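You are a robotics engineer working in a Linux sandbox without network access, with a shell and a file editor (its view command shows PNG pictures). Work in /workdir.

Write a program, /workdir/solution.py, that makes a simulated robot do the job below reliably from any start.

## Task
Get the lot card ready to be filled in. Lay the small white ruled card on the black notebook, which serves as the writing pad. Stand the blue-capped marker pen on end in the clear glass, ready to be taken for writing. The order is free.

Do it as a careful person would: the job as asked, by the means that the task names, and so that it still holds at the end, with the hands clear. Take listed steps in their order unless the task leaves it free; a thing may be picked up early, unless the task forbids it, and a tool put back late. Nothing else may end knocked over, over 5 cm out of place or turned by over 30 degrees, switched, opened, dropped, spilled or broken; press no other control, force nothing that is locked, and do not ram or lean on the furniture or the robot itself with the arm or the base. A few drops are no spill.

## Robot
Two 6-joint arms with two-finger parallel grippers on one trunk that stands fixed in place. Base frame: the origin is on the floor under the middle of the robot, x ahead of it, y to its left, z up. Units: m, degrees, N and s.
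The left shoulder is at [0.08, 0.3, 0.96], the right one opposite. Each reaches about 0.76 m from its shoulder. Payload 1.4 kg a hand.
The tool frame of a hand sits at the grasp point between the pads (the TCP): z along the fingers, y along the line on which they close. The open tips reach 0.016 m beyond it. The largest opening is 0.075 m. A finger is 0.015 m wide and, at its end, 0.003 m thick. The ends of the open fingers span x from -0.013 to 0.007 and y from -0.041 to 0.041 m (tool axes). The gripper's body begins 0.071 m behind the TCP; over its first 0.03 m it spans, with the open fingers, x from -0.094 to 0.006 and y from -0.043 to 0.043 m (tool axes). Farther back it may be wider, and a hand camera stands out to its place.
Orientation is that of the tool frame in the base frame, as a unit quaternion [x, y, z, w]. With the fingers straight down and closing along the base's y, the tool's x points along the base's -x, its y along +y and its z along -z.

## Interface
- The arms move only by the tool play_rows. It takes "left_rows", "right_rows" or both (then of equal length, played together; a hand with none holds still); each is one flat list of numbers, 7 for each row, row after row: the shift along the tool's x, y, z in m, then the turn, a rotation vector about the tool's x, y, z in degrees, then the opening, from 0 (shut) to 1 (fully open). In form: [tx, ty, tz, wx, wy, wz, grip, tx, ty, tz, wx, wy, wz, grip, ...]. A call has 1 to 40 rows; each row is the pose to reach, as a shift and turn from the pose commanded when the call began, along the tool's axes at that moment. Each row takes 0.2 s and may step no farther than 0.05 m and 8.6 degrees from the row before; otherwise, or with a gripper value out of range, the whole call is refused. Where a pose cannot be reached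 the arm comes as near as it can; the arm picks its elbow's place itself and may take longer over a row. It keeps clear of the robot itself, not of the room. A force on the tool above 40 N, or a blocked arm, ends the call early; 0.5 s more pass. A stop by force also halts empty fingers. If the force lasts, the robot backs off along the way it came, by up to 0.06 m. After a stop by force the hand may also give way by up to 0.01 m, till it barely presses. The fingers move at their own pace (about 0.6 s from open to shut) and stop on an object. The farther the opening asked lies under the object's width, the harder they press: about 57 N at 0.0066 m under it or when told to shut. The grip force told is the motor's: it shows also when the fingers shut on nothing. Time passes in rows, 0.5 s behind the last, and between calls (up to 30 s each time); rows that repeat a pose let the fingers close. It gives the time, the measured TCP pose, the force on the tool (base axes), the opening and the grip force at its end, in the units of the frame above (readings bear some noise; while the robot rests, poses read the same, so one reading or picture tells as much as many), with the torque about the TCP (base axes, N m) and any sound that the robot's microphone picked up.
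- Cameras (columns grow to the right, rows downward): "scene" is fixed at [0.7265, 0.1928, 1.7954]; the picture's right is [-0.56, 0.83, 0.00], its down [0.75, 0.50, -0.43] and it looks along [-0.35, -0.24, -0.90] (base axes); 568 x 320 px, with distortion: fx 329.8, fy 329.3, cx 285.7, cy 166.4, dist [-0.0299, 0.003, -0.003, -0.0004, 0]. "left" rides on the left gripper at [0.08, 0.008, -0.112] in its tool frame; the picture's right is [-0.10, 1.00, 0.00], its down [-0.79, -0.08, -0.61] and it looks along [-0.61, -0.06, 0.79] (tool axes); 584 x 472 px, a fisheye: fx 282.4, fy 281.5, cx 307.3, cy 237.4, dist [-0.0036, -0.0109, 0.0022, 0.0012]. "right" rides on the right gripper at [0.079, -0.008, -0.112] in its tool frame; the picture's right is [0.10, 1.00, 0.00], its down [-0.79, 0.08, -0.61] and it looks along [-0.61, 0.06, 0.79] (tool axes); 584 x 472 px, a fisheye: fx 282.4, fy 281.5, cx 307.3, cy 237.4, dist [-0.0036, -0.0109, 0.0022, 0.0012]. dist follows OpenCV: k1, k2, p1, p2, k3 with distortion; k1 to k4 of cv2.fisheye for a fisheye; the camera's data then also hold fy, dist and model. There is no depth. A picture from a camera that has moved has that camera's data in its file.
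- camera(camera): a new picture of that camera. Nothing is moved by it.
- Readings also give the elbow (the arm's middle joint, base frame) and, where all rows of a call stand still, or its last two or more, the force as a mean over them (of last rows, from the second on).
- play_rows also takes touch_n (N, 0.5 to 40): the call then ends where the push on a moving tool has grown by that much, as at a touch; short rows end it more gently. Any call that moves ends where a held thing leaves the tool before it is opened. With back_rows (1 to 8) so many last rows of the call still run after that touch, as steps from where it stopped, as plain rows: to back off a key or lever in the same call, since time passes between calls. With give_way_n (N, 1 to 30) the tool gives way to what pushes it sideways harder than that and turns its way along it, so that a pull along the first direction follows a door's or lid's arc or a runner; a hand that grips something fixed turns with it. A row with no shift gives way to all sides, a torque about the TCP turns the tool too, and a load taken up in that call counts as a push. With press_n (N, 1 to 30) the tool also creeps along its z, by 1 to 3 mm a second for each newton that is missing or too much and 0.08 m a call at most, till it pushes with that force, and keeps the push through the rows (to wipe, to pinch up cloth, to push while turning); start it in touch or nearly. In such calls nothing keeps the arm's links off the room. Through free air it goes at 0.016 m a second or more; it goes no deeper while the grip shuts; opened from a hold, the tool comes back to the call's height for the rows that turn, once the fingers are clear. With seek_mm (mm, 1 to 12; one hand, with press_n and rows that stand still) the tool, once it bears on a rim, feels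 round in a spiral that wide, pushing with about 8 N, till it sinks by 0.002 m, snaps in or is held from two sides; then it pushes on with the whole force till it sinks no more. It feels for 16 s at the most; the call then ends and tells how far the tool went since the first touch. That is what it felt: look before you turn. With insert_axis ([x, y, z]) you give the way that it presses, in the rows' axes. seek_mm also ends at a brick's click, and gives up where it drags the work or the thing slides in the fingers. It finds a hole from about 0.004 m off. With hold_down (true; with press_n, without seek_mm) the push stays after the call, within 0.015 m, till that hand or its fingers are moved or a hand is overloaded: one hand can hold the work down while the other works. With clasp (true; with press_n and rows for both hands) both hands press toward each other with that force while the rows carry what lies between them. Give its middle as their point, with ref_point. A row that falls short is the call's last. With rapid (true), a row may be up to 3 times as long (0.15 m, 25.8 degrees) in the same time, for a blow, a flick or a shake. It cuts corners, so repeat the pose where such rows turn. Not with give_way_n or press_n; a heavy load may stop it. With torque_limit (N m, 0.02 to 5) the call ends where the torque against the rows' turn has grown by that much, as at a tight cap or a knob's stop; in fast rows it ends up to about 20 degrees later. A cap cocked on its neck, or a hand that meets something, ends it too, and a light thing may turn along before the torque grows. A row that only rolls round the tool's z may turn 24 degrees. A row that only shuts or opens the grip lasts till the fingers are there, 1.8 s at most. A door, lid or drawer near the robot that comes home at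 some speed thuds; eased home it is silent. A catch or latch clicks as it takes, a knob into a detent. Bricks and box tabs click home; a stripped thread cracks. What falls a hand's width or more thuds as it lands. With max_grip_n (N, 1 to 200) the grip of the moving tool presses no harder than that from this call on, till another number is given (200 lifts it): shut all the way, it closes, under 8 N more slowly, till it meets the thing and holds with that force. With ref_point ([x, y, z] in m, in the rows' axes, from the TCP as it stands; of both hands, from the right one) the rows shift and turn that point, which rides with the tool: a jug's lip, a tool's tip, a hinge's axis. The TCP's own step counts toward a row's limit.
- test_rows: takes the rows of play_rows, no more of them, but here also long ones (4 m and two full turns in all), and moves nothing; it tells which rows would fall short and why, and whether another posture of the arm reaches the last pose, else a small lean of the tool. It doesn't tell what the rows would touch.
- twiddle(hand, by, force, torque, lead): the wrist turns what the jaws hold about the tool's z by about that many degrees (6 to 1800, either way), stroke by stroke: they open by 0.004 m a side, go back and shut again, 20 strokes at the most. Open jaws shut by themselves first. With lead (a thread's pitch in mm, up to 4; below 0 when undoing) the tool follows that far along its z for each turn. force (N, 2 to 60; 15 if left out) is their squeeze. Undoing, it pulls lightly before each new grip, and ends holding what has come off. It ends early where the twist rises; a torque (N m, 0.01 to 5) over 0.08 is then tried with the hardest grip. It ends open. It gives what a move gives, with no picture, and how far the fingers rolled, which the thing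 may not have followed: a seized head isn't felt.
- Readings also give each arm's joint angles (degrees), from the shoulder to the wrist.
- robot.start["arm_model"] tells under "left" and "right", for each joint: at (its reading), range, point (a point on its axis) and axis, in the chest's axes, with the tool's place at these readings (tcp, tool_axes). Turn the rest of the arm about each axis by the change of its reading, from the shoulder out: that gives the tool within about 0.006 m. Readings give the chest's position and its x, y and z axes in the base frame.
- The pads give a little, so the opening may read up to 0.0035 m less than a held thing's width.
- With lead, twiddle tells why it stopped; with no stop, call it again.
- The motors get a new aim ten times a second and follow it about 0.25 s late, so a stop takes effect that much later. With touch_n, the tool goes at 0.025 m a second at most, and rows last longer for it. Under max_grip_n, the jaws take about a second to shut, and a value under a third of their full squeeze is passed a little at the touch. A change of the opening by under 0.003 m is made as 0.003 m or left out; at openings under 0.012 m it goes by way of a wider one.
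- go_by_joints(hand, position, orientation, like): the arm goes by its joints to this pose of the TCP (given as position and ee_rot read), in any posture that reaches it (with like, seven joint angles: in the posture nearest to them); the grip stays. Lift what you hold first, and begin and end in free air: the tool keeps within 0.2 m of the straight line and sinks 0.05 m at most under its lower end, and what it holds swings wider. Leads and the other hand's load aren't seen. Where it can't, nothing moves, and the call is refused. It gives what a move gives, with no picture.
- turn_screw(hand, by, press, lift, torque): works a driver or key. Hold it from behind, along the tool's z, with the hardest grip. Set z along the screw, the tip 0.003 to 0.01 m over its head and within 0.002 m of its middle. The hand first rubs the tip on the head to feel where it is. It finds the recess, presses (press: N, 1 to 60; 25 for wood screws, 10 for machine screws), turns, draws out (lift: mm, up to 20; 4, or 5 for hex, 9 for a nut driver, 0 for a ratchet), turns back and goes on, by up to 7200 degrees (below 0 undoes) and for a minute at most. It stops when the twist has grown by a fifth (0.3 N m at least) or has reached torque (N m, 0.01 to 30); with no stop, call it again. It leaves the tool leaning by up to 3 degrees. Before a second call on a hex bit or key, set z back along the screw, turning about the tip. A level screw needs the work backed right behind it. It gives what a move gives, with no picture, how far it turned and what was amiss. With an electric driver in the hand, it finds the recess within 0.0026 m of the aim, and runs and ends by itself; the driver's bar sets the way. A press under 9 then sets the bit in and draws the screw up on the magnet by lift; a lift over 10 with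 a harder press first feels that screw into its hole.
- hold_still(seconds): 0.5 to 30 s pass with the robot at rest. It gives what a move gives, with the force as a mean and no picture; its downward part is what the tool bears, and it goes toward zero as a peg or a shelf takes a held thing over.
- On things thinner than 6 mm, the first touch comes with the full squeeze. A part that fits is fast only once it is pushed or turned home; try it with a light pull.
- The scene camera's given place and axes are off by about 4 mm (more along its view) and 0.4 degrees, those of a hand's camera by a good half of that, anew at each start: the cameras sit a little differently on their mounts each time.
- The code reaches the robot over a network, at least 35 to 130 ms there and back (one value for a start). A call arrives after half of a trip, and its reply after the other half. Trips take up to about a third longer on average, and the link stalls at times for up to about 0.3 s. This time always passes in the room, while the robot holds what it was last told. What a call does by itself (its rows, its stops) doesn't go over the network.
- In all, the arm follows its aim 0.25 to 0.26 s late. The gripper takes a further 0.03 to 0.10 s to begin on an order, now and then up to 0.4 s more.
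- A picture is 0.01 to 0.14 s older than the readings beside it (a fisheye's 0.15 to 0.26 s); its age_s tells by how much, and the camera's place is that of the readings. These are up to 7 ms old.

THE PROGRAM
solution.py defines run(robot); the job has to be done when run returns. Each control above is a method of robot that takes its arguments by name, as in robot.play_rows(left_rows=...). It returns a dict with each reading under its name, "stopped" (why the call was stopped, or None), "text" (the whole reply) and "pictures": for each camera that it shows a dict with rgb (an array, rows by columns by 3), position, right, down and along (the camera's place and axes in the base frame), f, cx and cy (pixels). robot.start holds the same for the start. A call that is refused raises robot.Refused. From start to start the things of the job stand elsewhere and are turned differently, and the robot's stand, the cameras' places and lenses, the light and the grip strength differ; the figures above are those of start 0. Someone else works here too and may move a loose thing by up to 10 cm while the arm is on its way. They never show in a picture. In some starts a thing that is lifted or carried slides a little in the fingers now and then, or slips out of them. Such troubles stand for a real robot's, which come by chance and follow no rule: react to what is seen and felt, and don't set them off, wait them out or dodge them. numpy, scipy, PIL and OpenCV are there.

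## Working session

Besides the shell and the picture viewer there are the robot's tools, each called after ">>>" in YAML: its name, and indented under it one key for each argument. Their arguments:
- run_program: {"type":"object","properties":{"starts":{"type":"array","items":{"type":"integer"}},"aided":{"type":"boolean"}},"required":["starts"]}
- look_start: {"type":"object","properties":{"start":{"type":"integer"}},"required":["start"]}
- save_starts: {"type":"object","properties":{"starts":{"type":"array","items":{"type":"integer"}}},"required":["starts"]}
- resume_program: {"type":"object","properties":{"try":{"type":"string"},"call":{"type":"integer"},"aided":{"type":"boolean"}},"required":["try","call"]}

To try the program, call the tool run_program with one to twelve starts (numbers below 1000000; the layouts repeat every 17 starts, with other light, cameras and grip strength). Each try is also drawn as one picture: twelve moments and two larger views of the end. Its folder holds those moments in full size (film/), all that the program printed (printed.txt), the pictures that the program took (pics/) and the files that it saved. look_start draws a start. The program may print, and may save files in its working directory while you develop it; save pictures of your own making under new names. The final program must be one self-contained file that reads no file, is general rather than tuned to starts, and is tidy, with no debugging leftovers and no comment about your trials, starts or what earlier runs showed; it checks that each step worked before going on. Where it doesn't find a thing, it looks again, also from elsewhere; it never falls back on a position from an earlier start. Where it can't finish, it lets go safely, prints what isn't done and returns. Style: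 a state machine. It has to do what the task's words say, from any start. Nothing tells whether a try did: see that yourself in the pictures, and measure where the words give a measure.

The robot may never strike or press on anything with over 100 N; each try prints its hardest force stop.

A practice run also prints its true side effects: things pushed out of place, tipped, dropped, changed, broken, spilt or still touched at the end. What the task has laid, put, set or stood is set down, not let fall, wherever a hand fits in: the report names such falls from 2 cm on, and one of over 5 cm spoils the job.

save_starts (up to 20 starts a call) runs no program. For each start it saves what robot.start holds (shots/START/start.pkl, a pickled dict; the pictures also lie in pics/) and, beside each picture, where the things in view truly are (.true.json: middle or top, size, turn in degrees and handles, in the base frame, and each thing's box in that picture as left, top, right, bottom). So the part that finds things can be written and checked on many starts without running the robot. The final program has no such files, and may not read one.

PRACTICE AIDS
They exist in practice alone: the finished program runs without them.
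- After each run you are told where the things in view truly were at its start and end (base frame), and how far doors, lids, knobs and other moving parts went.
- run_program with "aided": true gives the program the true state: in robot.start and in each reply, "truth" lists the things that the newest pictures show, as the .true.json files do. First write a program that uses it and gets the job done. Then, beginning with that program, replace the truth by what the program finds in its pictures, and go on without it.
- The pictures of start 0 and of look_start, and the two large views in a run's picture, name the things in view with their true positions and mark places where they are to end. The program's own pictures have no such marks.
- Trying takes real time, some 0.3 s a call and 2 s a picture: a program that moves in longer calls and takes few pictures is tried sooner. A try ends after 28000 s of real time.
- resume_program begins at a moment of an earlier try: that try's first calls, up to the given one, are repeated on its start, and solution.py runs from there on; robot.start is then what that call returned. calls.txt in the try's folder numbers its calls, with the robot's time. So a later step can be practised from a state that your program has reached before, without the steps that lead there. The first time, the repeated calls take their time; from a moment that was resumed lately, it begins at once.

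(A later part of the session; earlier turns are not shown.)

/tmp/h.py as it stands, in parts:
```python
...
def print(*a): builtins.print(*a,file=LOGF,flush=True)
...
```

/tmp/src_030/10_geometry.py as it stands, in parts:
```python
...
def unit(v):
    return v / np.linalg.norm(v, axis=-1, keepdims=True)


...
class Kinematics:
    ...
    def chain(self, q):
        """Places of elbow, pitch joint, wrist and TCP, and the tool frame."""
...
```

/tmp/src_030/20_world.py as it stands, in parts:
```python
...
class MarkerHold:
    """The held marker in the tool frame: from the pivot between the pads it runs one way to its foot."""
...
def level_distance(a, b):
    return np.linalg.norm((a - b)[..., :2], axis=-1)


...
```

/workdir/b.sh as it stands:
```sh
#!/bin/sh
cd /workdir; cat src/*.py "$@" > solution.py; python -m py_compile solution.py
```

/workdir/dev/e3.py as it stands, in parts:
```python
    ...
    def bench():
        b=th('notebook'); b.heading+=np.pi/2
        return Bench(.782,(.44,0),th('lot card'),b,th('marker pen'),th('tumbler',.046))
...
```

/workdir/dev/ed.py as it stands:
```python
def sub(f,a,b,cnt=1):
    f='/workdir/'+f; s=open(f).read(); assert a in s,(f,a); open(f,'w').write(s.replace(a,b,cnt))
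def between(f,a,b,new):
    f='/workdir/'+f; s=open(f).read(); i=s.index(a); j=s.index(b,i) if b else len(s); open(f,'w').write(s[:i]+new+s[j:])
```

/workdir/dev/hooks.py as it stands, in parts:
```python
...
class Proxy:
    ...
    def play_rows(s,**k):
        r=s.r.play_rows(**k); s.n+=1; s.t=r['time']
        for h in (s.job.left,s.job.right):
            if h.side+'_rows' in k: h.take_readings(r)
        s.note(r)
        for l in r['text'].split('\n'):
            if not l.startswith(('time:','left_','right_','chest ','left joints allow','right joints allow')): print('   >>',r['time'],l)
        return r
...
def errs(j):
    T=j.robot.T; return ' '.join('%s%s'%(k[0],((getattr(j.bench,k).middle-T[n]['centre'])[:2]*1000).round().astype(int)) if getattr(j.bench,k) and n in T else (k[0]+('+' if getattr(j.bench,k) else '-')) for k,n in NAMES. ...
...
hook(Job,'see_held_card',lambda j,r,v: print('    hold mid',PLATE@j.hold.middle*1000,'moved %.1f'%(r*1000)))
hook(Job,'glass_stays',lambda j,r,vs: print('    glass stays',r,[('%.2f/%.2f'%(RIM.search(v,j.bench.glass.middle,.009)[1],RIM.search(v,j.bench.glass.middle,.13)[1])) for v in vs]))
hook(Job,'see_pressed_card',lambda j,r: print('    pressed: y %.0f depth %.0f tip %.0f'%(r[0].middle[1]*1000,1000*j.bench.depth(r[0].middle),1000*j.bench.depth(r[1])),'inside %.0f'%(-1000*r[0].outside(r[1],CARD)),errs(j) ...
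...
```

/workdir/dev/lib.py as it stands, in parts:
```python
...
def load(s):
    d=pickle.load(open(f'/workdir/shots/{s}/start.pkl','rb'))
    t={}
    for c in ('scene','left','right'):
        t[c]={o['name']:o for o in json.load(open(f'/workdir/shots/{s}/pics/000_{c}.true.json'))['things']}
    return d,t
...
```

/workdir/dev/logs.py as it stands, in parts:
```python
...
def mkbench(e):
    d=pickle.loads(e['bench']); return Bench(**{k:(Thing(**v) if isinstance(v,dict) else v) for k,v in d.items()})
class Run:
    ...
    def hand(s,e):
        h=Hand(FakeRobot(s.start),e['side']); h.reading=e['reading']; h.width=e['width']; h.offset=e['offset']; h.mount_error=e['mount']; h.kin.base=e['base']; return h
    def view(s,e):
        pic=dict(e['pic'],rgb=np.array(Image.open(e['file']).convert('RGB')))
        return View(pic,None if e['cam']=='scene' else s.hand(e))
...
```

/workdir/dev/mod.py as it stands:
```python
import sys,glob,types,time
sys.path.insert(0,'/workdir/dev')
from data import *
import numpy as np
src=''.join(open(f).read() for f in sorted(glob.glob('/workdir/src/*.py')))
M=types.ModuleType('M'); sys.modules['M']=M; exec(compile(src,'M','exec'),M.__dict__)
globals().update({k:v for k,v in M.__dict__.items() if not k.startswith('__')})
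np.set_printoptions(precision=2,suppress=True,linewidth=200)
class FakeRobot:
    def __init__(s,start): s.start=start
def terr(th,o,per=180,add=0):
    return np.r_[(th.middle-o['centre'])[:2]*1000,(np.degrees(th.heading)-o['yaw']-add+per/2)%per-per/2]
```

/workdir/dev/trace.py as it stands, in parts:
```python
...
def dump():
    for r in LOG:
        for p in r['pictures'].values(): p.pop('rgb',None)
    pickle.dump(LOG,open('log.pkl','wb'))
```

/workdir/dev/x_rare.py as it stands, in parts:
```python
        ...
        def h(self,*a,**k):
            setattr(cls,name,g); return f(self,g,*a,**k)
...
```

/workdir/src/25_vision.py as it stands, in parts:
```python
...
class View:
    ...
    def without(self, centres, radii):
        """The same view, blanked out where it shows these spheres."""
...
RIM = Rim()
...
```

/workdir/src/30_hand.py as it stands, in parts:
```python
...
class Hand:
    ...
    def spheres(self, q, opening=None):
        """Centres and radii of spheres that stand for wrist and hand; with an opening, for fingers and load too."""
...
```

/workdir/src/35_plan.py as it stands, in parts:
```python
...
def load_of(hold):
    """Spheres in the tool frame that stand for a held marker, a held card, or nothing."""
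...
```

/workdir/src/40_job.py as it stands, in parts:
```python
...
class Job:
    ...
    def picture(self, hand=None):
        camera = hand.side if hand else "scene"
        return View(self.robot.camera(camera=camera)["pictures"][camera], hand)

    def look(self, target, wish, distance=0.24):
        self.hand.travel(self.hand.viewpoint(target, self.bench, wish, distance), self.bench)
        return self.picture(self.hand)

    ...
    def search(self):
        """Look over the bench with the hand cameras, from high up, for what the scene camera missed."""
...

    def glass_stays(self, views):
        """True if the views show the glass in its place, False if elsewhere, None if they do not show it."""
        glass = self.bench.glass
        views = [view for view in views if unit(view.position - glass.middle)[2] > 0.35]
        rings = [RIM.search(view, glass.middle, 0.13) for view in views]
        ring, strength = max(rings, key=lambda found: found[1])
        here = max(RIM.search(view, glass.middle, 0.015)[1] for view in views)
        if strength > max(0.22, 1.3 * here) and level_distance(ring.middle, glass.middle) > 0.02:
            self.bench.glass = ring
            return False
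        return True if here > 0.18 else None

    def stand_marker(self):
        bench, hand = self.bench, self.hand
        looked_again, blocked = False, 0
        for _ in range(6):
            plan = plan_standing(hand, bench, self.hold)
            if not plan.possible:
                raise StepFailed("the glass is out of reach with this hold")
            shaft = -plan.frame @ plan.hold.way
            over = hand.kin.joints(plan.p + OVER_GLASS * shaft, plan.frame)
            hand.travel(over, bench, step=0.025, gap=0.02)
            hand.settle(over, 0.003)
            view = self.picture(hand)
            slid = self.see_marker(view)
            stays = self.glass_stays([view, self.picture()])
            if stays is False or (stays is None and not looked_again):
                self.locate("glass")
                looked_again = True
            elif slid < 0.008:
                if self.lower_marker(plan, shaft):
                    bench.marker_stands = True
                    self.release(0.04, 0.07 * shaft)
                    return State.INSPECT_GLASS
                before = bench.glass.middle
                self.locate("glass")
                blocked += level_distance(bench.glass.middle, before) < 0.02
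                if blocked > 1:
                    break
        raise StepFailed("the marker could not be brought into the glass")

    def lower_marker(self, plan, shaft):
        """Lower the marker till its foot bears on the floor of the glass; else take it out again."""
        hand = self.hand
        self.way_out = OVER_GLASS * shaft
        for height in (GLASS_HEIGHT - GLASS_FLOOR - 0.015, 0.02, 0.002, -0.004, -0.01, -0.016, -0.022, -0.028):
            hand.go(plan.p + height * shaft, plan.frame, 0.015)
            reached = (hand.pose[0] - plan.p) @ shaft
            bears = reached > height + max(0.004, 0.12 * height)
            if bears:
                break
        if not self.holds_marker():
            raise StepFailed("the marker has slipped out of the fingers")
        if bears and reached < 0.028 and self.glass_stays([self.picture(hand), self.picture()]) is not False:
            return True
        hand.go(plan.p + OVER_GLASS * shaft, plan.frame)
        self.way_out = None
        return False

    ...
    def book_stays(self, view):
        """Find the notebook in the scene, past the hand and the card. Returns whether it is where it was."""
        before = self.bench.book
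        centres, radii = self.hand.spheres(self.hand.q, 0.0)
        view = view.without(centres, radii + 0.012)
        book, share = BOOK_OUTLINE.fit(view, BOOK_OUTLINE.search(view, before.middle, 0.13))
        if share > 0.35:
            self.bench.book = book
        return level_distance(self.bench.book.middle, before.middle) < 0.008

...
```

```bash
cd /workdir && cat src/25_vision.py src/27_calib.py; ls runs/033_start7/pics | sed -n 18,30p; cat dev/t_show.py
```

```text
# ---------------------------------------------------------------- seeing

# Weights on the logarithms of red, green and blue, scaled so that a clear edge has a step of one.
WHITE = np.array([0.0, 2.5, 0.0])
PALE_ON_RED = np.array([-3.0, 3.5, 0.0])  # all but blind to shadows and to print
BLUE = np.array([-1.4, 0.0, 1.4])
RED = np.array([3.5, -3.5, 0.0])
BLACK = np.array([-3.5, 1.0, 0.0])
SHADE = np.array([-4.0, -3.0, 0.0])


class View:
    """A picture and the place of its camera."""

    def __init__(self, picture, hand=None):
        self.picture, self.hand = picture, hand
        self.masks_gripper = hand is not None
        self.colour = np.log(picture["rgb"].astype(np.float32) + 10)
        self.position = np.array(picture["position"])
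        self.frame = Rotation.from_matrix(np.array([picture[k] for k in ("right", "down", "along")]).T).as_matrix()
        if hand is not None:
            self.reading, self.opening = hand.reading.copy(), hand.width
            p, frame = hand.nominal.pose(self.reading)
            self.mount = (self.position - p) @ frame, frame.T @ self.frame
            self.position, self.frame = self.placed(hand.offset, hand.mount_error)

    def placed(self, offset, mount_error):
        """Place and axes of a hand's camera, given the errors of the joints and of its mount."""
        p, frame = self.hand.kin.pose(self.reading + offset)
        tilt = Rotation.from_rotvec(mount_error[3:]).as_matrix()
        return p + frame @ (self.mount[0] + mount_error[:3]), frame @ tilt @ self.mount[1]

    def seen_from(self, origin, frame):
        """The same view, with places told in another frame."""
        view = copy(self)
        view.position, view.frame = (self.position - origin) @ frame, frame.T @ self.frame
        return view

    def without(self, centres, radii):
        """The same view, blanked out where it shows these spheres."""
        view = copy(self)
        view.colour = self.colour.copy()
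        rows, columns = np.indices(self.colour.shape[:2])
        for centre, radius, u, v in zip(centres, radii, *self.project(centres)[:2]):
            view.colour[np.hypot(columns - u, rows - v) < radius / self.pixel_size(centre)] = np.nan
        return view

    def project(self, points):
        """Pixel columns and rows of points, and whether the camera can see them."""
        rays = (points - self.position) @ self.frame
        x, y, z = np.moveaxis(rays, -1, 0)
        k = self.picture["dist"]
        if self.picture["model"] == "fisheye":
            r = np.hypot(x, y) + 1e-9
            angle = np.arctan2(r, z)
            scale = angle * np.polyval([*k[::-1], 1], angle ** 2) / r
            a, b = x * scale, y * scale
            seen = angle < 1.03
        else:
            x, y = x / z, y / z
            r2 = x * x + y * y
            scale = np.polyval([k[4], k[1], k[0], 1], r2)
            a = x * scale + 2 * k[2] * x * y + k[3] * (r2 + 2 * x * x)
            b = y * scale + 2 * k[3] * x * y + k[2] * (r2 + 2 * y * y)
            seen = (z > 0) & (r2 < 3)
        if self.masks_gripper:
            seen &= ~self.behind_gripper(rays)
        u, v = self.picture["f"] * a + self.picture["cx"], self.picture["fy"] * b + self.picture["cy"]
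        rows, columns = self.colour.shape[:2]
        return u, v, seen & (u > 1) & (u < columns - 2) & (v > 1) & (v < rows - 2)

    def behind_gripper(self, rays):
        """Which lines of sight meet the fingers or the palm, judged where they cross the fingers' front."""
        origin, way = self.mount[0], rays @ self.mount[1].T
        slope = way[..., 1:] / np.maximum(-way[..., :1], 1e-6)
        y, z = np.moveaxis(origin[1:] + (origin[0] - 0.005) * slope, -1, 0)
        depth = TIP + 0.005 - z
        between = (np.maximum(np.abs(y), np.abs(y + 0.3 * depth * slope[..., 0])) < self.opening / 2 - 0.003) & (depth < 0.073)
        beside = (np.abs(y) > self.opening / 2 + 0.007 + 0.45 * depth) & (depth < 0.065)
        return (depth > 0) & ~between & ~beside

    def sample(self, points):
        """Colours at an array of points; NaN where they are out of view."""
        u, v, seen = self.project(points)
        colours = cv2.remap(self.colour, u.astype(np.float32), v.astype(np.float32), cv2.INTER_LINEAR)
        colours[~seen] = np.nan
        return colours

    def pixel_size(self, point):
        return np.linalg.norm(point - self.position) / self.picture["f"]


class TopView:
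    """A level piece of a picture, as if seen from above."""

    def __init__(self, view, middle, reach, border, step):
        self.step, self.border = step, int(border / step) + 2
        nx, ny = (int(r / step) + self.border for r in np.broadcast_to(reach, 2))
        cells = np.mgrid[-nx:nx + 1, -ny:ny + 1, 0:1][..., 0]
        points = middle + np.moveaxis(cells, 0, -1) * step
        self.colour = view.sample(points)
        self.points = self.shifted(points, (0, 0))

    def shifted(self, image, shift):
        i, j = (self.border + int(round(s / self.step)) for s in shift[:2])
        return image[i:i + image.shape[0] - 2 * self.border, j:j + image.shape[1] - 2 * self.border]


class Outline:
    """The outline of a thing as points with outward normals, each with the colour step across it."""

    def __init__(self, parts, height, thickness, period, slack, enough):
        self.points, self.normals, self.weights = (np.vstack(x) for x in zip(*parts))
        self.height, self.thickness = height, thickness     # of the outline over the bench; of upright sides
        self.period, self.slack, self.enough = period, slack, enough
        self.probe = 0.008 + thickness / 3

    @staticmethod
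    def side(a, b, count, colour):
        """Points on the line from a to b, which has the thing on its left."""
        a, b = np.r_[a, 0], np.r_[b, 0]
        points = a + (np.arange(count)[:, None] + 0.5) / count * (b - a)
        return points, np.tile(np.cross(unit(b - a), UP), (count, 1)), np.tile(colour, (count, 1))

    @classmethod
    def rectangle(cls, size, thickness, colour, slack, enough):
        corners = Thing(np.zeros(3)).corners(size)[:, :2]
        sides = [cls.side(corners[i - 1], corners[i], 7 if i % 2 else 5, colour) for i in range(4)]
        return cls(sides, thickness, thickness, np.pi, slack, enough)

    def search(self, view, middle, reach, headings=None):
        """The place and heading, round a given place, at which most of the outline shows."""
        top = TopView(view, middle, reach, np.linalg.norm(self.points, axis=1).max() + self.probe, self.probe / 2.5)
        images = {tuple(w): (top.colour @ w).astype(np.float32) for w in np.unique(self.weights, axis=0)}
        best, thing = -np.inf, None
        for heading in np.arange(0, self.period, np.radians(5)) if headings is None else headings:
            points, probes = (x @ rot(2, heading).T for x in (self.points, self.probe * self.normals))
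            score = 0
            for point, probe, weights in zip(points, probes, self.weights):
                image = images[tuple(weights)]
                score += np.fmin(np.fmax(top.shifted(image, point - probe) - top.shifted(image, point + probe), 0), 1.2)
            cell = np.unravel_index(score.argmax(), score.shape)
            if score[cell] > best:
                best, thing = score[cell], Thing(top.points[cell], heading)
        return thing

    def trace(self, view, thing, reach):
        """Where the edge truly runs near each point of the outline, and which points show it."""
        frame = rot(2, thing.heading)
        points, normals = thing.middle + self.points @ frame.T, self.normals @ frame.T
        points[((view.position - points) * normals).sum(1) > 0, 2] -= self.thickness
        return trace_edge(view, points, normals, self.weights, reach)

    def fit(self, view, thing):
        """Move a first guess onto the edges. Returns the thing and the share of the outline that fits."""
        slack = max(self.slack, 0.8 * view.pixel_size(thing.middle))
        for reach in (1.4 * self.probe, self.probe, self.probe):
            edge, found = self.trace(view, thing, reach)
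            if found.sum() < 5:
                return thing, 0.0
            misfit = lambda x: self.misfit(edge, Thing(thing.middle + [x[0], x[1], 0], thing.heading + 15 * x[2]))
            x = least_squares(lambda x: np.r_[misfit(x)[found], 0.05 * x], np.zeros(3), loss="cauchy", f_scale=slack).x
            share = np.mean(found & (np.abs(misfit(x)) < 2 * slack))
            thing = Thing(thing.middle + [x[0], x[1], 0], thing.heading + 15 * x[2])
        return thing, share

    def misfit(self, edge, thing):
        return (((edge - thing.middle) @ rot(2, thing.heading) - self.points) * self.normals).sum(1)

    def find(self, view, middle, reach):
        thing, share = self.fit(view, self.search(view, middle, reach))
        return thing if share >= self.enough else None


def trace_edge(view, points, normals, weights, reach):
    """Look along each normal for the steepest fall of the weighted colour."""
    step = view.pixel_size(points.mean(0)) / 3
    width = 6
    count = int(reach / step) + 1
    offsets = step * np.arange(-count - width, count + width + 1)
    colours = view.sample(points[:, None] + offsets[:, None] * normals[:, None])
    profile = np.einsum("nkc,nc->nk", colours, weights)
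    slope = np.nan_to_num(-gaussian_filter1d(profile, 2.5, order=1, truncate=2.4))[:, width - 1:1 - width]
    k, n = slope[:, 1:-1].argmax(1) + 1, np.arange(len(points))
    before, peak, after = slope[n, k - 1], slope[n, k], slope[n, k + 1]
    shift = np.clip(0.5 * (before - after) / np.minimum(before - 2 * peak + after, -1e-9), -1, 1)
    found = (profile[n, k - 1] - profile[n, k - 1 + 2 * width] > 0.5) & (peak > np.maximum(before, after))
    return points + (offsets[k + width - 1] + shift * step)[:, None] * normals, found


class MarkerOutline(Outline):
    """The lying marker: a blue cap, a white barrel and a blue butt."""

    def __init__(self):
        end, r, neck = MARKER_LENGTH / 2, MARKER_RADIUS, MARKER_LENGTH / 2 - CAP_LENGTH
        sides = [((end - 0.004, r), (neck + 0.004, r), 4, BLUE), ((neck + 0.004, -r), (end - 0.004, -r), 4, BLUE),
                 ((neck, r), (0.014 - end, r), 5, WHITE), ((0.014 - end, -r), (neck, -r), 5, WHITE),
                 ((end, -r / 2), (end, r / 2), 2, BLUE), ((-end, r / 2), (-end, -r / 2), 2, BLUE)]
        super().__init__([self.side(*side) for side in sides], MARKER_RADIUS, 0.0, 2 * np.pi, 0.003, 0.5)

    def find(self, view, middle, reach):
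        thing = super().find(view, middle, reach)
        if thing and marker_likeness(view, thing.middle[None], along(thing.heading)[None])[0] > 0.5:
            return thing
        return None


MARKS = MARKER_LENGTH * np.array([0.23, 0.32, 0.41, -0.36, -0.26, -0.16, -0.06, 0.04])   # three on the cap, five on the barrel


def marker_marks(view, middles, axes):
    """For several guesses at the marker's middle and axis: how far each mark has its colour; NaN if it is hidden."""
    red, green, blue = np.moveaxis(view.sample(middles[:, None] + MARKS[:, None] * axes[:, None]), -1, 0)
    is_blue = np.clip((blue - red - 0.17) / 0.2, 0, 1)
    is_pale = (1 - is_blue) * np.clip((0.4 - red + green) / 0.15, 0, 1)
    is_dark = green < green[:, :3].min(1, keepdims=True) + 0.22
    return np.c_[is_blue[:, :3], (is_pale * ~is_dark)[:, 3:]]


def marker_likeness(view, middles, axes):
    """How far both cap and barrel show at each of the guesses, from 0 to 1."""
    marks = np.nan_to_num(marker_marks(view, middles, axes))
    return np.minimum(marks[:, :3].mean(1), marks[:, 3:].mean(1))


def marker_stays(view, marker):
    """Whether what the fingers leave in view of the lying marker is about where it was."""
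    x, y = grid(*[np.linspace(-0.012, 0.012, 9)] * 2)
    marks = marker_marks(view, marker.middle + np.c_[x, y, 0 * x], along(marker.heading + 0 * x))
    return np.nansum(2 * marks - 1, 1).max() > 0.5 * np.median(np.isfinite(marks).sum(1))


def standing_likeness(views, glass):
    """How well one marker that stands in the glass, leaning or not, explains all these views."""
    x, y = grid(*[np.arange(-0.03, 0.031, 0.006)] * 2)
    spots = np.c_[x, y, 0 * x][np.hypot(x, y) < 0.034]
    foot, neck = (spots[k] for k in grid(*[np.arange(len(spots))] * 2))
    foot = foot - (GLASS_HEIGHT - GLASS_FLOOR) * UP
    axes = unit(neck - foot)
    middles = glass.middle + foot + axes * MARKER_LENGTH / 2
    return max(np.min([marker_likeness(view, middles, end * axes) for view in views], 0).max() for end in (1, -1))


CARD_OUTLINE = Outline.rectangle(CARD, CARD_THICKNESS, WHITE, 0.0015, 0.6)
CARD_ON_RED = Outline.rectangle(CARD, CARD_THICKNESS, PALE_ON_RED, 0.0015, 0.27)
BOOK_OUTLINE = Outline.rectangle(BOOK, BOOK_THICKNESS, BLACK, 0.003, 0.58)


class Rim:
    """The glass shows by its rim, a thin dark ring."""

    height = GLASS_HEIGHT
    enough = 0.38
    SPOKES = along(degrees(0, 350, 10))

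    def search(self, view, middle, reach):
        """The strongest ring round a place, and its strength."""
        pixel = view.pixel_size(middle)
        width, step = max(0.004, 1.6 * pixel), np.clip(pixel / 2, 0.001, 0.0015)
        top = TopView(view, middle, reach, GLASS_RADIUS + step + width, step)
        shade = cv2.GaussianBlur((top.colour @ SHADE).astype(np.float32), (3, 3), 0.7)
        score = 0
        for spoke in self.SPOKES:
            inner, outer, *ring = (top.shifted(shade, spoke * (GLASS_RADIUS + d)) for d in (-width, width, -0.001, 0.001))
            score += np.nan_to_num(np.clip(np.maximum(*ring) - np.maximum(inner, outer), -0.5, 1))
        cell = np.unravel_index(score.argmax(), score.shape)
        return Thing(top.points[cell]), score[cell] / len(self.SPOKES)

    def find(self, view, middle, reach):
        thing, strength = self.search(view, middle, reach)
        return thing if strength >= self.enough else None


RIM = Rim()
FINDERS = {"book": BOOK_OUTLINE, "card": CARD_OUTLINE, "marker": MarkerOutline(), "glass": RIM}


def find_edge(view, height, guess, reach, span):
    """The bench's front edge, where its red top ends, as x = a + b * y; None if too little of it shows."""
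    y = np.linspace(*span, 40)
    points = np.c_[guess[0] + guess[1] * y, y, np.full(40, height)]
    edge, found = trace_edge(view, points, np.tile([-1.0, 0, 0], (40, 1)), np.tile(RED, (40, 1)), reach)
    x, y = edge[found, 0], edge[found, 1]
    if len(x) < 10:
        return None
    i, j = np.triu_indices(len(x), 3)
    slopes = (x[j] - x[i]) / (y[j] - y[i])
    near = np.abs(x - x[i, None] - slopes[:, None] * (y - y[i, None])) < max(0.002, view.pixel_size(edge.mean(0)))
    near = near[near.sum(1).argmax()]
    return tuple(np.polyfit(y[near], x[near], 1)[::-1]) if near.sum() >= 10 else None


def marker_hits(origin, rays, feet, ways):
    """For several guesses at a marker and several rays, all in one plane: how far from its foot each ray
    meets it (NaN for a miss), and how far the ray runs to its axis."""
    sides = np.cross(ways, [0, 1, 0])
    start, aside = (((feet - origin) * axes).sum(1, keepdims=True) for axes in (ways, sides))
    closing = sides @ rays.T + 1e-9
    enter, leave = ((aside + side * np.sign(aside) * MARKER_RADIUS) / closing * (ways @ rays.T) - start for side in (-1, 1))
    hit = (np.maximum(enter, leave) > -MARKER_LENGTH) & (np.minimum(enter, leave) < 0) & (aside * closing > 0)
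    return np.where(hit, np.clip(-enter, 0, MARKER_LENGTH), np.nan), np.abs(aside / closing)


def see_marker_hold(view, hold, slides, swings):
    """How the marker now lies between the fingers, from a view in the tool frame: it may have slid or swung round.

    Its blue ends, its pale barrel and its sides are looked for in a strip through the gap between the fingers."""
    view.masks_gripper = False
    pitch, step, middle = degrees(-54, 8, 0.25), 0.0004, 40
    rays = np.c_[np.sin(pitch), 0 * pitch, np.cos(pitch)]
    depth = np.clip(marker_hits(view.position, rays, hold.foot[None], hold.way[None])[1][0], 0.09, 0.24)
    line = (view.position + depth[:, None] * rays) * [1, 0, 1]
    strip = np.nan_to_num(view.sample(line + np.outer(np.arange(-middle, middle + 1), [0, step, 0])[:, None]))
    colours = strip[middle - 10:middle + 11].mean(0)
    red, green, blue = colours.T
    is_blue = np.clip((blue - red - 0.02) / 0.2, 0, 1)
    is_pale = (1 - is_blue) * np.clip((0.36 - red + green) / 0.15, 0, 1)
    is_end, is_side = (np.minimum(np.linalg.norm(gaussian_filter1d(x, 1.5, axis=0, order=1), axis=-1) / full, 1)
                       for x, full in ((colours, 0.15), (strip, 0.2)))
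    widths, centres = np.ogrid[:33, middle - 8:middle + 9]
    has_width = np.minimum(is_side[centres - widths], is_side[centres + widths]).max(1) * (pitch > np.radians(-22))
    has_width -= has_width.mean(0)

    slide, swing, sink = grid(slides, swings, np.linspace(-0.003, 0.003, 5))
    ways = rot(1, swing) @ hold.way
    pivots = hold.pivot + sink[:, None] * np.cross(ways, [0, 1, 0])
    place, distance = marker_hits(view.position, rays, pivots + ways * (hold.length + slide)[:, None], ways)
    from_cap = MARKER_LENGTH - place if hold.by_cap else place
    barrel = (from_cap > CAP_LENGTH) & (from_cap < MARKER_LENGTH - BUTT_LENGTH)
    ends = np.isfinite(place) & ~barrel
    width = np.minimum(np.where(barrel, BARREL_RADIUS, MARKER_RADIUS) * depth / (distance * step + 1e-9) + 0.5, 32).astype(int)
    score = (ends @ (2 * is_blue - 0.9) + barrel @ (0.5 * is_pale - 0.25 - 0.3 * is_blue) + 3 * np.diff(ends) @ is_end[1:]
             + 0.6 * (has_width[width, np.arange(len(rays))] * (barrel | ends)).sum(1)
             - 150 * np.abs(slide) - 12 * np.abs(swing) - 3 * (np.abs(swing) > 0.01) - 600 * np.abs(sink))
    best = score.argmax()
    return replace(hold, pivot=pivots[best], way=ways[best], length=hold.length + slide[best])


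def sight_card(view, card):
    """The card in the view of an arm whose errors are not yet known, so that it may seem higher or lower; or None."""
    headings = card.heading + degrees(-15, 15, 5)
    fits = [CARD_ON_RED.fit(view, CARD_ON_RED.search(view, card.middle + lift * UP, 0.1, headings))
            for lift in np.linspace(-0.06, 0.06, 9)]
    seen, share = max(fits, key=lambda fit: fit[1])
    return seen if share > CARD_ON_RED.enough else None


def fit_arm(hand, views, sightings, card, height_doubt):
    """Fit the errors of an arm's joint readings and camera mount to several views of the card.

    The readings err by degrees, the fingertips only by millimetres, and each view has some backlash
    of its own. Returns both kinds of error and where the arm finds the card; None if the views disagree."""
    doubt = np.r_[np.full(6, np.radians(3)), np.full(3, 0.002), np.full(3, np.radians(0.25)),
                  0.007, 0.007, height_doubt, np.radians(0.7), 0.0005, np.full(6 * len(views), np.radians(0.2))]

    def unpack(scaled):
        x = scaled * doubt
        places = [view.placed(x[:6] + backlash, x[6:12]) for view, backlash in zip(views, x[17:].reshape(-1, 6))]
        return Thing(card.middle + x[12:15], card.heading + x[15]), places, x[16]

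    def residuals(scaled, rays):
        guess, places, blur = unpack(scaled)
        tips = hand.kin.pose(hand.home + np.outer([0, 1], scaled[:6] * doubt[:6]))[0]
        parts = [scaled, (tips[1] - tips[0]) / [0.003, 0.004, 0.002]]
        for (position, frame), (ray, sink, found) in zip(places, rays):
            way = ray @ frame.T
            edge = position + way * (guess.middle[2] - sink - position[2]) / way[:, 2:]
            parts.append(np.arcsinh((CARD_OUTLINE.misfit(edge, guess)[found] - blur) / 0.0005))
        return np.concatenate(parts)

    scaled = np.zeros(len(doubt))
    for outline, reach in ((CARD_ON_RED, 0.016), (CARD_OUTLINE, 0.008), (CARD_OUTLINE, 0.003)):
        rays = []
        for view, seen in zip(views, sightings):
            edge, found = outline.trace(view, seen, reach)
            rays.append((unit((edge - view.position) @ view.frame), seen.middle[2] - edge[:, 2:], found))
        scaled = least_squares(residuals, scaled, max_nfev=20, args=(rays,)).x
        guess, places, _ = unpack(scaled)
        sightings = [guess] * len(views)
        for view, place in zip(views, places):
            view.position, view.frame = place
    if min(found.mean() for _, _, found in rays) < 0.6 or np.abs(scaled[17:]).max() > 4:
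        return None
    return scaled[:6] * doubt[:6], scaled[6:12] * doubt[6:12], guess
016_scene.png
017_scene.json
017_scene.png
020_right.json
020_right.png
022_right.json
022_right.png
025_right.json
025_right.png
027_right.json
027_right.png
030_scene.json
030_scene.png
from logs import *
r=Run(sys.argv[1]); a,b=int(sys.argv[2]),int(sys.argv[3]); ims=[]; np.set_printoptions(precision=0)
for e in r.log:
    if a<=e['n']<=b:
        v=r.view(e); h=r.hand(e); p,R=h.pose; B=mkbench(e); it=[]
        if B.marker: it.append((B.marker.middle+np.outer(np.linspace(-.5,.5,8)*MARKER_LENGTH,along(B.marker.heading)),(0,255,0)))
        if B.glass: it.append((B.glass.middle+GLASS_RADIUS*Rim.SPOKES[::2],(255,255,0)))
        if B.card: it.append((B.card.corners(CARD),(0,255,255)))
        if B.book: it.append((B.book.corners(BOOK),(255,0,255)))
        print(e['n'],e['cam'],e['state'],'p',p*1000,'q',np.degrees(h.q),'w %.4f'%h.width,'top %.0f'%(B.top*1000),{k[:4]:(np.array(e['T'][k]['centre'])*1000,e['T'][k]['tilt']) for k in sys.argv[4:] if k in e['T']})
        ims.append(draw(v,it,'%d %s'%(e['n'],e['state'])))
sheet(ims[:12],min(4,len(ims)),400 if len(ims)>3 else 530)
```

```bash
cd /workdir/dev && python t_show.py 033_start7 52 62 tumbler; cat logs.py
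```

```text
53 right STAND_MARKER p [ 560. -324. 1024.] q [ 17.  45.  59.  70. 149. -96.] w 0.0154 top 787 {'tumb': (array([ 567., -326.,  828.]), 0)}
54 scene STAND_MARKER p [ 560. -324. 1024.] q [ 17.  45.  59.  70. 149. -96.] w 0.0154 top 787 {'tumb': (array([ 567., -326.,  828.]), 0)}
56 right STAND_MARKER p [ 518. -313.  985.] q [-2. 25. 75. 51. 85. -8.] w 0.0154 top 787 {'tumb': (array([ 567., -326.,  828.]), 0)}
58 right STAND_MARKER p [ 560. -324. 1020.] q [ 17.  45.  59.  70. 148. -96.] w 0.0154 top 787 {'tumb': (array([ 567., -326.,  828.]), 0)}
59 scene STAND_MARKER p [ 560. -324. 1020.] q [ 17.  45.  59.  70. 148. -96.] w 0.0154 top 787 {'tumb': (array([ 567., -326.,  828.]), 0)}
61 right STAND_MARKER p [ 517. -317.  984.] q [-3. 25. 76. 50. 85. -9.] w 0.0154 top 787 {'tumb': (array([ 567., -326.,  828.]), 0)}
from mod import *
import pickle,json,os
from PIL import Image,ImageDraw
def mkbench(e):
    d=pickle.loads(e['bench']); return Bench(**{k:(Thing(**v) if isinstance(v,dict) else v) for k,v in d.items()})
class Run:
    def __init__(s,name):
        s.name=name; s.dir='/workdir/runs/'+name; s.start,s.log=pickle.load(open(s.dir+'/log.pkl','rb'))
        fs=sorted(glob.glob(s.dir+'/pics/*.png'),key=lambda f:int(os.path.basename(f).split('_')[0])); fs=[f for f in fs if not os.path.basename(f).startswith('000')]
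        assert len(fs)==len(s.log),(len(fs),len(s.log))
        s.shift=np.zeros(3)
        for e,f in zip(s.log,fs): e['file']=f; e['run']=s
        cal=[k for k,e in enumerate(s.log) if e['state']=='CALIBRATE']
        e=s.log[cal[-1]+1] if cal and cal[-1]+1<len(s.log) else None
        if e and 'lot card' in s.log[cal[-1]]['T'] and mkbench(e).card: s.shift=mkbench(e).card.middle-s.log[cal[-1]]['T']['lot card']['centre']
    def hand(s,e):
        h=Hand(FakeRobot(s.start),e['side']); h.reading=e['reading']; h.width=e['width']; h.offset=e['offset']; h.mount_error=e['mount']; h.kin.base=e['base']; return h
    def view(s,e):
        pic=dict(e['pic'],rgb=np.array(Image.open(e['file']).convert('RGB')))
        return View(pic,None if e['cam']=='scene' else s.hand(e))
def runs(*pats):
    return [Run(os.path.basename(d)) for p in pats for d in sorted(glob.glob('/workdir/runs/'+p)) if os.path.exists(d+'/log.pkl')]
def draw(view,items,label='',crop=None):
    im=Image.fromarray(view.picture['rgb']); d=ImageDraw.Draw(im)
    for pts,col in items:
        u,v,seen=view.project(np.array(pts))
        for a,b,c in zip(u,v,seen):
            if np.isfinite(a): d.ellipse([a-1.5,b-1.5,a+1.5,b+1.5],fill=col if c else None,outline=col)
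    if crop: im=im.crop(crop)
    ImageDraw.Draw(im).text((3,3),label,fill=(255,255,0)); return im
def sheet(ims,cols,w=400,out='/workdir/v/a.png'):
    ims=[i.resize((w,int(w*i.height/i.width))) for i in ims]; h=max(i.height for i in ims)
    S=Image.new('RGB',(cols*w,h*((len(ims)+cols-1)//cols)))
    for k,i in enumerate(ims): S.paste(i,(k%cols*w,k//cols*h))
    S.save(out)
```

View /workdir/v/a.png

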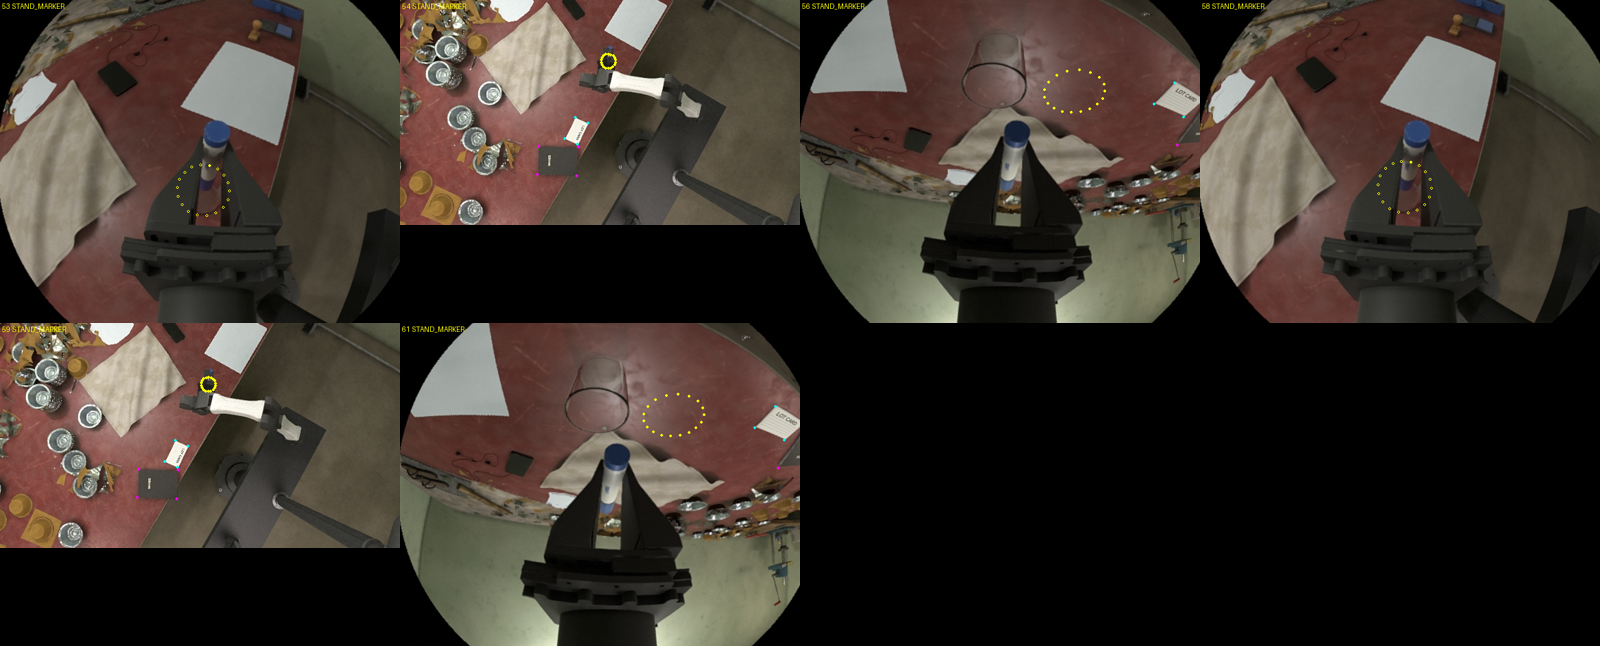

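```bash
cd /workdir && ./b.sh && cd dev && cat > t_ring.py <<'EOF'
from logs import *
from multiprocessing import Pool
def one(name):
    out=[]
    try: r=Run(name)
    except Exception as x: return out
    for e in r.log:
        if e['state']=='STAND_MARKER' and e['cam']=='scene' and 'tumbler' in e['T'] and e['hold']:
            B=mkbench(e); v=r.view(e); h=r.hand(e)
            true=np.array(e['T']['tumbler']['centre'])+r.shift
            h.load=load_of(MarkerHold(**e['hold']))
            c,rad=h.spheres(h.q,h.width)
            el,kn=h.kin.chain(h.q)[:2]
            row=[name,e['n'],level_distance(true,B.glass.middle)]
            for vv in (v,v.without(c,rad+0.005),v.without(c,rad+0.012)):
                ring,s=RIM.search(vv,B.glass.middle,.13); here=RIM.search(vv,B.glass.middle,.015)[1]
                row+=[s,level_distance(ring.middle,true),here]
            out.append(row)
    return out
if __name__=='__main__':
    names=[os.path.basename(d) for p in ('02[4-9]*','03*') for d in sorted(glob.glob('/workdir/runs/'+p)) if os.path.exists(d+'/log.pkl')]
    rows=sum(Pool(8).map(one,names),[])
    pickle.dump(rows,open('ring.pkl','wb'))
    A=np.array([r[2:] for r in rows]); print(len(A))
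    moved=A[:,0]>.03
    for k in range(3):
        s,d,here=A[:,1+3*k:4+3*k].T
        false=d>.02
        print('mask',k,'false ring strengths',np.sort(s[false])[::-1][:14].round(2),'n',false.sum())
        print('   moved: found',np.sort(np.where(false,-s,s)[moved]).round(2))
        print('   stay here pct',np.percentile(here[~moved],[0,5,25,50,75]).round(2))
EOF
nproc; time python t_ring.py
```

```text
2
181
mask 0 false ring strengths [0.34 0.33 0.32 0.31 0.31 0.31 0.3  0.3  0.3  0.29 0.29 0.28 0.28 0.28] n 42
   moved: found []
   stay here pct [-0.07  0.01  0.22  0.39  0.51]
mask 1 false ring strengths [0.19 0.18 0.17 0.17 0.17 0.17 0.16 0.16 0.16 0.16 0.16 0.16 0.16 0.16] n 37
   moved: found []
   stay here pct [0.   0.   0.19 0.32 0.45]
mask 2 false ring strengths [0.2  0.19 0.17 0.16 0.16 0.16 0.15 0.15 0.15 0.15 0.15 0.15 0.15 0.15] n 50
   moved: found []
   stay here pct [0.   0.   0.12 0.24 0.36]
real	0m21.712s
user	0m38.882s
sys	0m1.677s
```

```bash
cd /workdir && PYTHONPATH=dev python - <<'EOF'
from ed import *
f='src/40_job.py'
sub(f,'''    def look(self, target, wish, distance=0.24):''','''    def past_hand(self, view, margin=0.005):
        """A view of the scene, blanked out where it shows the working hand and its load."""
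        centres, radii = self.hand.spheres(self.hand.q, self.hand.width)
        return view.without(centres, radii + margin)

    def look(self, target, wish, distance=0.24):''',1)
sub(f,'''    def glass_stays(self, views):
        """True if the views show the glass in its place, False if elsewhere, None if they do not show it."""
        glass = self.bench.glass
        views = [view for view in views if unit(view.position - glass.middle)[2] > 0.35]
''','''    def glass_stays(self, from_hand):
        """True if the hand's view or the scene shows the glass in its place, False if elsewhere, None if not at all."""
        glass = self.bench.glass
        views = [view for view in (from_hand, self.past_hand(self.picture()))
                 if unit(view.position - glass.middle)[2] > 0.35]
''',1)
sub(f,'self.glass_stays([view, self.picture()])','self.glass_stays(view)',1)
sub(f,'self.glass_stays([self.picture(hand), self.picture()])','self.glass_stays(self.picture(hand))',1)
sub(f,'''        before = self.bench.book
        centres, radii = self.hand.spheres(self.hand.q, 0.0)
        view = view.without(centres, radii + 0.012)
''','''        before, view = self.bench.book, self.past_hand(view, 0.012)
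''',1)
sub('dev/hooks.py',"""lambda j,r,vs: print('    glass stays',r,[('%.2f/%.2f'%(RIM.search(v,j.bench.glass.middle,.009)[1],RIM.search(v,j.bench.glass.middle,.13)[1])) for v in vs]))""","""lambda j,r,v: print('    glass stays',r,errs(j).split(' g')[-1]))""",1)
sub('dev/hooks.py',"""if not l.startswith(('time:',""","""if not l.startswith(('stops so far','time:',""",1)
EOF
./b.sh; cd dev; python t_show.py 033_start1 29 51 'marker pen'; grep -v '>>' ../runs/033_start6/log.txt | cut -c1-170 | head -120
```

```text
29 right INSPECT_GLASS p [ 589. -156.  981.] q [15. 34. 66. 39. 90. -0.] w 0.0750 top 781 {'mark': (array([ 522., -194.,  791.]), 0)}
31 right TAKE_MARKER p [ 507. -203.  909.] q [12. 32. 79. 49. 90. -0.] w 0.0750 top 781 {'mark': (array([ 522., -194.,  791.]), 0)}
35 right TAKE_MARKER p [ 486. -163.  855.] q [  36.   35.  104.   30.  129. -106.] w 0.0501 top 781 {'mark': (array([ 522., -194.,  791.]), 0)}
41 scene SURVEY p [ 271. -589.  949.] q [-54.  12.  98.  53.  93.   3.] w 0.0501 top 781 {'mark': (array([ 522., -194.,  791.]), 0)}
43 right INSPECT_GLASS p [ 588. -153.  979.] q [15. 35. 66. 40. 90. -0.] w 0.0501 top 781 {'mark': (array([ 522., -194.,  791.]), 0)}
45 right TAKE_MARKER p [ 506. -201.  908.] q [13. 32. 79. 49. 90. -0.] w 0.0501 top 781 {'mark': (array([ 522., -194.,  791.]), 0)}
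48 right TAKE_MARKER p [ 485. -161.  856.] q [  37.   38.   99.   38.  130. -106.] w 0.0501 top 781 {'mark': (array([ 522., -194.,  791.]), 0)}
51 right TAKE_MARKER p [ 488. -160.  799.] q [  37.   46.  101.   27.  131. -105.] w 0.0189 top 781 {'mark': (array([ 522., -195.,  791.]), 1)}
SURVEY t=0 call 0 c- b- m- g-
CALIBRATE t=6 call 3 c[-9  3] b[-8  5] m[-7  1] g[-11   3]
    shift [-8.7  3.2  0.7]
SURVEY t=26 call 13 c[-9  3] b[-8  5] m[-7  1] g[-11   3]
CALIBRATE t=26 call 14 c[-9  3] b[-9  4] m[-8  2] g[-12   3]
    shift [-9.5  3.4  0.7]
SURVEY t=48 call 24 c[-9  3] b[-9  4] m[-8  2] g[-12   3]
INSPECT_GLASS t=48 call 25 c[-9  3] b[-9  4] m[-8  2] g[-12   3]
    standing 1 0.00
TAKE_MARKER t=53 call 27 c[-9  3] b[-9  4] m[-8  2] g[-13   2]
    [held marker pen t=67.4] [-38.9   1.8  32.7] tilt 1
    hold mid [-37.3  -0.   34.2] ang -57 cap moved 7.7
STAND_MARKER t=67 call 37 c[-9  3] b[-9  4] m- g[-13   2]
    [held marker pen t=72.6] [-36.2  -0.8  30.6] tilt 88
STAND_MARKER: the marker has swung down in the fingers
RECOVER t=73 call 39 c[-9  3] b[-9  4] m- g[-13   2]
    [held marker pen t=78.0] [-40.1  -0.9  32.7] tilt 1
SURVEY t=86 call 44 c[-9  3] b[-9  4] m- g[-13   2]
INSPECT_GLASS t=91 call 46 c[-9  3] b[-9  4] m[-11   3] g[-12   3]
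    standing 1 0.00
TAKE_MARKER t=95 call 48 c[-9  3] b[-9  4] m[-11   3] g[-13   2]
    [moved marker pen t=100.7] [ 6. 73.  1.] to [567. -41. 792.] 142.0 90 tcp dist 90
TAKE_MARKER t=103 call 54 c[-9  3] b[-9  4] m[-16 -71] g[-13   2]
    [moved lot card t=115.1] [3. 2. 5.] to [538.  49. 788.] -179.0 5 tcp dist 63
    [moved lot card t=117.7] [ 0.  1. -5.] to [538.  50. 783.] -177.0 0 tcp dist 63
    [held marker pen t=120.5] [-8.6  2.3 75.4] tilt 90
TAKE_MARKER: right hand: stopped in row 10 (right hand): the held thing left the tool; the commanded pose is now the measured one
RECOVER t=120 call 63 c[-12   0] b[-9  4] m- g[-13   2]
    [held marker pen t=123.5] [-47.2  -0.2 118.5] tilt 90
SURVEY t=124 call 65 c[-12   0] b[-9  4] m- g[-13   2]
INSPECT_GLASS t=130 call 67 c[-9  3] b[-9  4] m[-9  4] g[-12   3]
    standing 1 0.00
TAKE_MARKER t=135 call 69 c[-9  3] b[-9  4] m[-9  4] g[-13   2]
    [moved marker pen t=148.2] [3. 4. 0.] to [560. -39. 792.] 142.0 92 tcp dist 63
    [held marker pen t=150.9] [19.9  0.8 51.1] tilt 86
TAKE_MARKER: the marker has swung down in the fingers
RECOVER t=151 call 78 c[-9  3] b[-9  4] m- g[-13   2]
    [held marker pen t=155.8] [24.1  1.2 50.5] tilt 89
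    [moved marker pen t=159.8] [-1.  0. -6.] to [559. -67. 792.] 142.0 90 tcp dist 65
SURVEY t=162 call 83 c[-9  3] b[-9  4] m- g[-13   2]
INSPECT_GLASS t=169 call 85 c[-9  3] b[-9  4] m[-10   4] g[-12   3]
    standing 1 0.00
TAKE_MARKER t=173 call 87 c[-9  3] b[-9  4] m[-10   4] g[-12   2]
    [held marker pen t=186.9] [-37.6   0.3  31.5] tilt 93
    hold mid [-35.6  -0.   31.3] ang -57 cap moved 8.4
STAND_MARKER t=187 call 96 c[-9  3] b[-9  4] m- g[-12   2]
    [held marker pen t=189.1] [38.  34.8 93. ] tilt 72
STAND_MARKER: right hand: stopped in row 5 (right hand): the held thing left the tool; the commanded pose is now the measured one
RECOVER t=189 call 97 c[-9  3] b[-9  4] m- g[-12   2]
SURVEY t=189 call 97 c[-9  3] b[-9  4] m- g[-12   2]
INSPECT_GLASS t=194 call 99 c[-9  3] b[-9  4] m[-9  3] g[-12   3]
    standing 1 0.00
TAKE_MARKER t=198 call 101 c[-9  3] b[-9  4] m[-9  3] g[-13   2]
    [held marker pen t=211.8] [-11.5  -0.3  77.9] tilt 72
TAKE_MARKER: right hand: stopped in row 10 (right hand): the held thing left the tool; the commanded pose is now the measured one
RECOVER t=212 call 109 c[-9  3] b[-9  4] m- g[-13   2]
    [held marker pen t=214.8] [ 10.1   1.6 126.7] tilt 72
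SURVEY t=215 call 111 c[-9  3] b[-9  4] m- g[-13   2]
INSPECT_GLASS t=219 call 113 c[-9  3] b[-9  4] m[-8  2] g[-12   3]
    standing 1 0.00
TAKE_MARKER t=223 call 115 c[-9  3] b[-9  4] m[-8  2] g[-13   2]
    [held marker pen t=237.1] [-36.4   0.5  35.7] tilt 74
    hold mid [-34.1   0.   36.6] ang -52 cap moved 8.5
STAND_MARKER t=237 call 124 c[-9  3] b[-9  4] m- g[-13   2]
    hold mid [-31.9   0.   33. ] ang -52 cap moved 4.3
    glass stays None ['0.07/0.14', '-0.09/0.13']
    [held marker pen t=248.4] [-36.2   2.4  32.1] tilt 75
    hold mid [-36.4   0.   40.3] ang -52 cap moved 8.5
    glass stays None ['0.11/0.14', '-0.06/0.17']
    hold mid [-34.1   0.   36.6] ang -52 cap moved 4.3
    glass stays None ['0.12/0.14', '-0.07/0.13']
    [held marker pen t=259.9] [-63.3  13.   64.8] tilt 74
    [held marker pen t=262.1] [-131.3   16.2  116.3] tilt 74
STAND_MARKER: test
RECOVER t=264 call 139 c[-9  3] b[-9  4] m- g[-13  -2]
    [held marker pen t=266.8] [-148.3   19.1  129.5] tilt 74
SURVEY t=267 call 141 c[-9  3] b[-9  4] m- g[-13  -2]
INSPECT_GLASS t=273 call 143 c[-9  3] b[-9  4] m[ 17 -20] g[-13   3]
    standing 2 1.00
SURVEY t=280 call 147 c[-9  3] b[-9  4] m[ 17 -20] g[-13   1]
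SLIDE_CARD t=284 call 149 c[-9  3] b[-9  4] m- g[-13   3]
    pressed: y 51 depth 96 tip 122 inside 37 c[-11   2]  left tilt 15 roll 85
    pressed: y 38 depth 64 tip 81 inside 38 c[-13  -1]  left tilt 18 roll 89
    pressed: y 36 depth 38 tip 45 inside 36 c[-12   0]  left tilt 18 roll 91
    pressed: y 38 depth 32 tip 39 inside 35 c[-12   0]  left tilt 18 roll 91
TAKE_CARD t=300 call 160 c[-13   0] b[-9  4] m- g[-13   3]
    [moved lot card t=317.4] [ 3.  1. 18.] to [479.  39. 801.] -176.0 16 tcp dist 73
    [held lot card t=321.4] [-2.1 -0.  58.2] tilt 20
    hold mid [-2.3  0.  58.9] moved 2.7
LAY_CARD t=321 call 171 c- b[-9  4] m- g[-13   3]
    hold mid [-0.6  0.  60.1] moved 2.1
    [moved lot card t=333.8] [  2.  -1. -28.] to [566. 233. 796.] -147.0 0 tcp dist 91
SURVEY t=336 call 178 c- b[-6  6] m- g[-13   3]
    standing 1 1.00
END {'lot card': ([0.566, 0.233, 0.796], -147.0, 0), 'notebook': ([0.565, 0.23, 0.788], 28.0, 0), 'marker pen': ([0.583, -0.279, 0.861], -120.0, 74), 'tumbler': ([0.602, 
```

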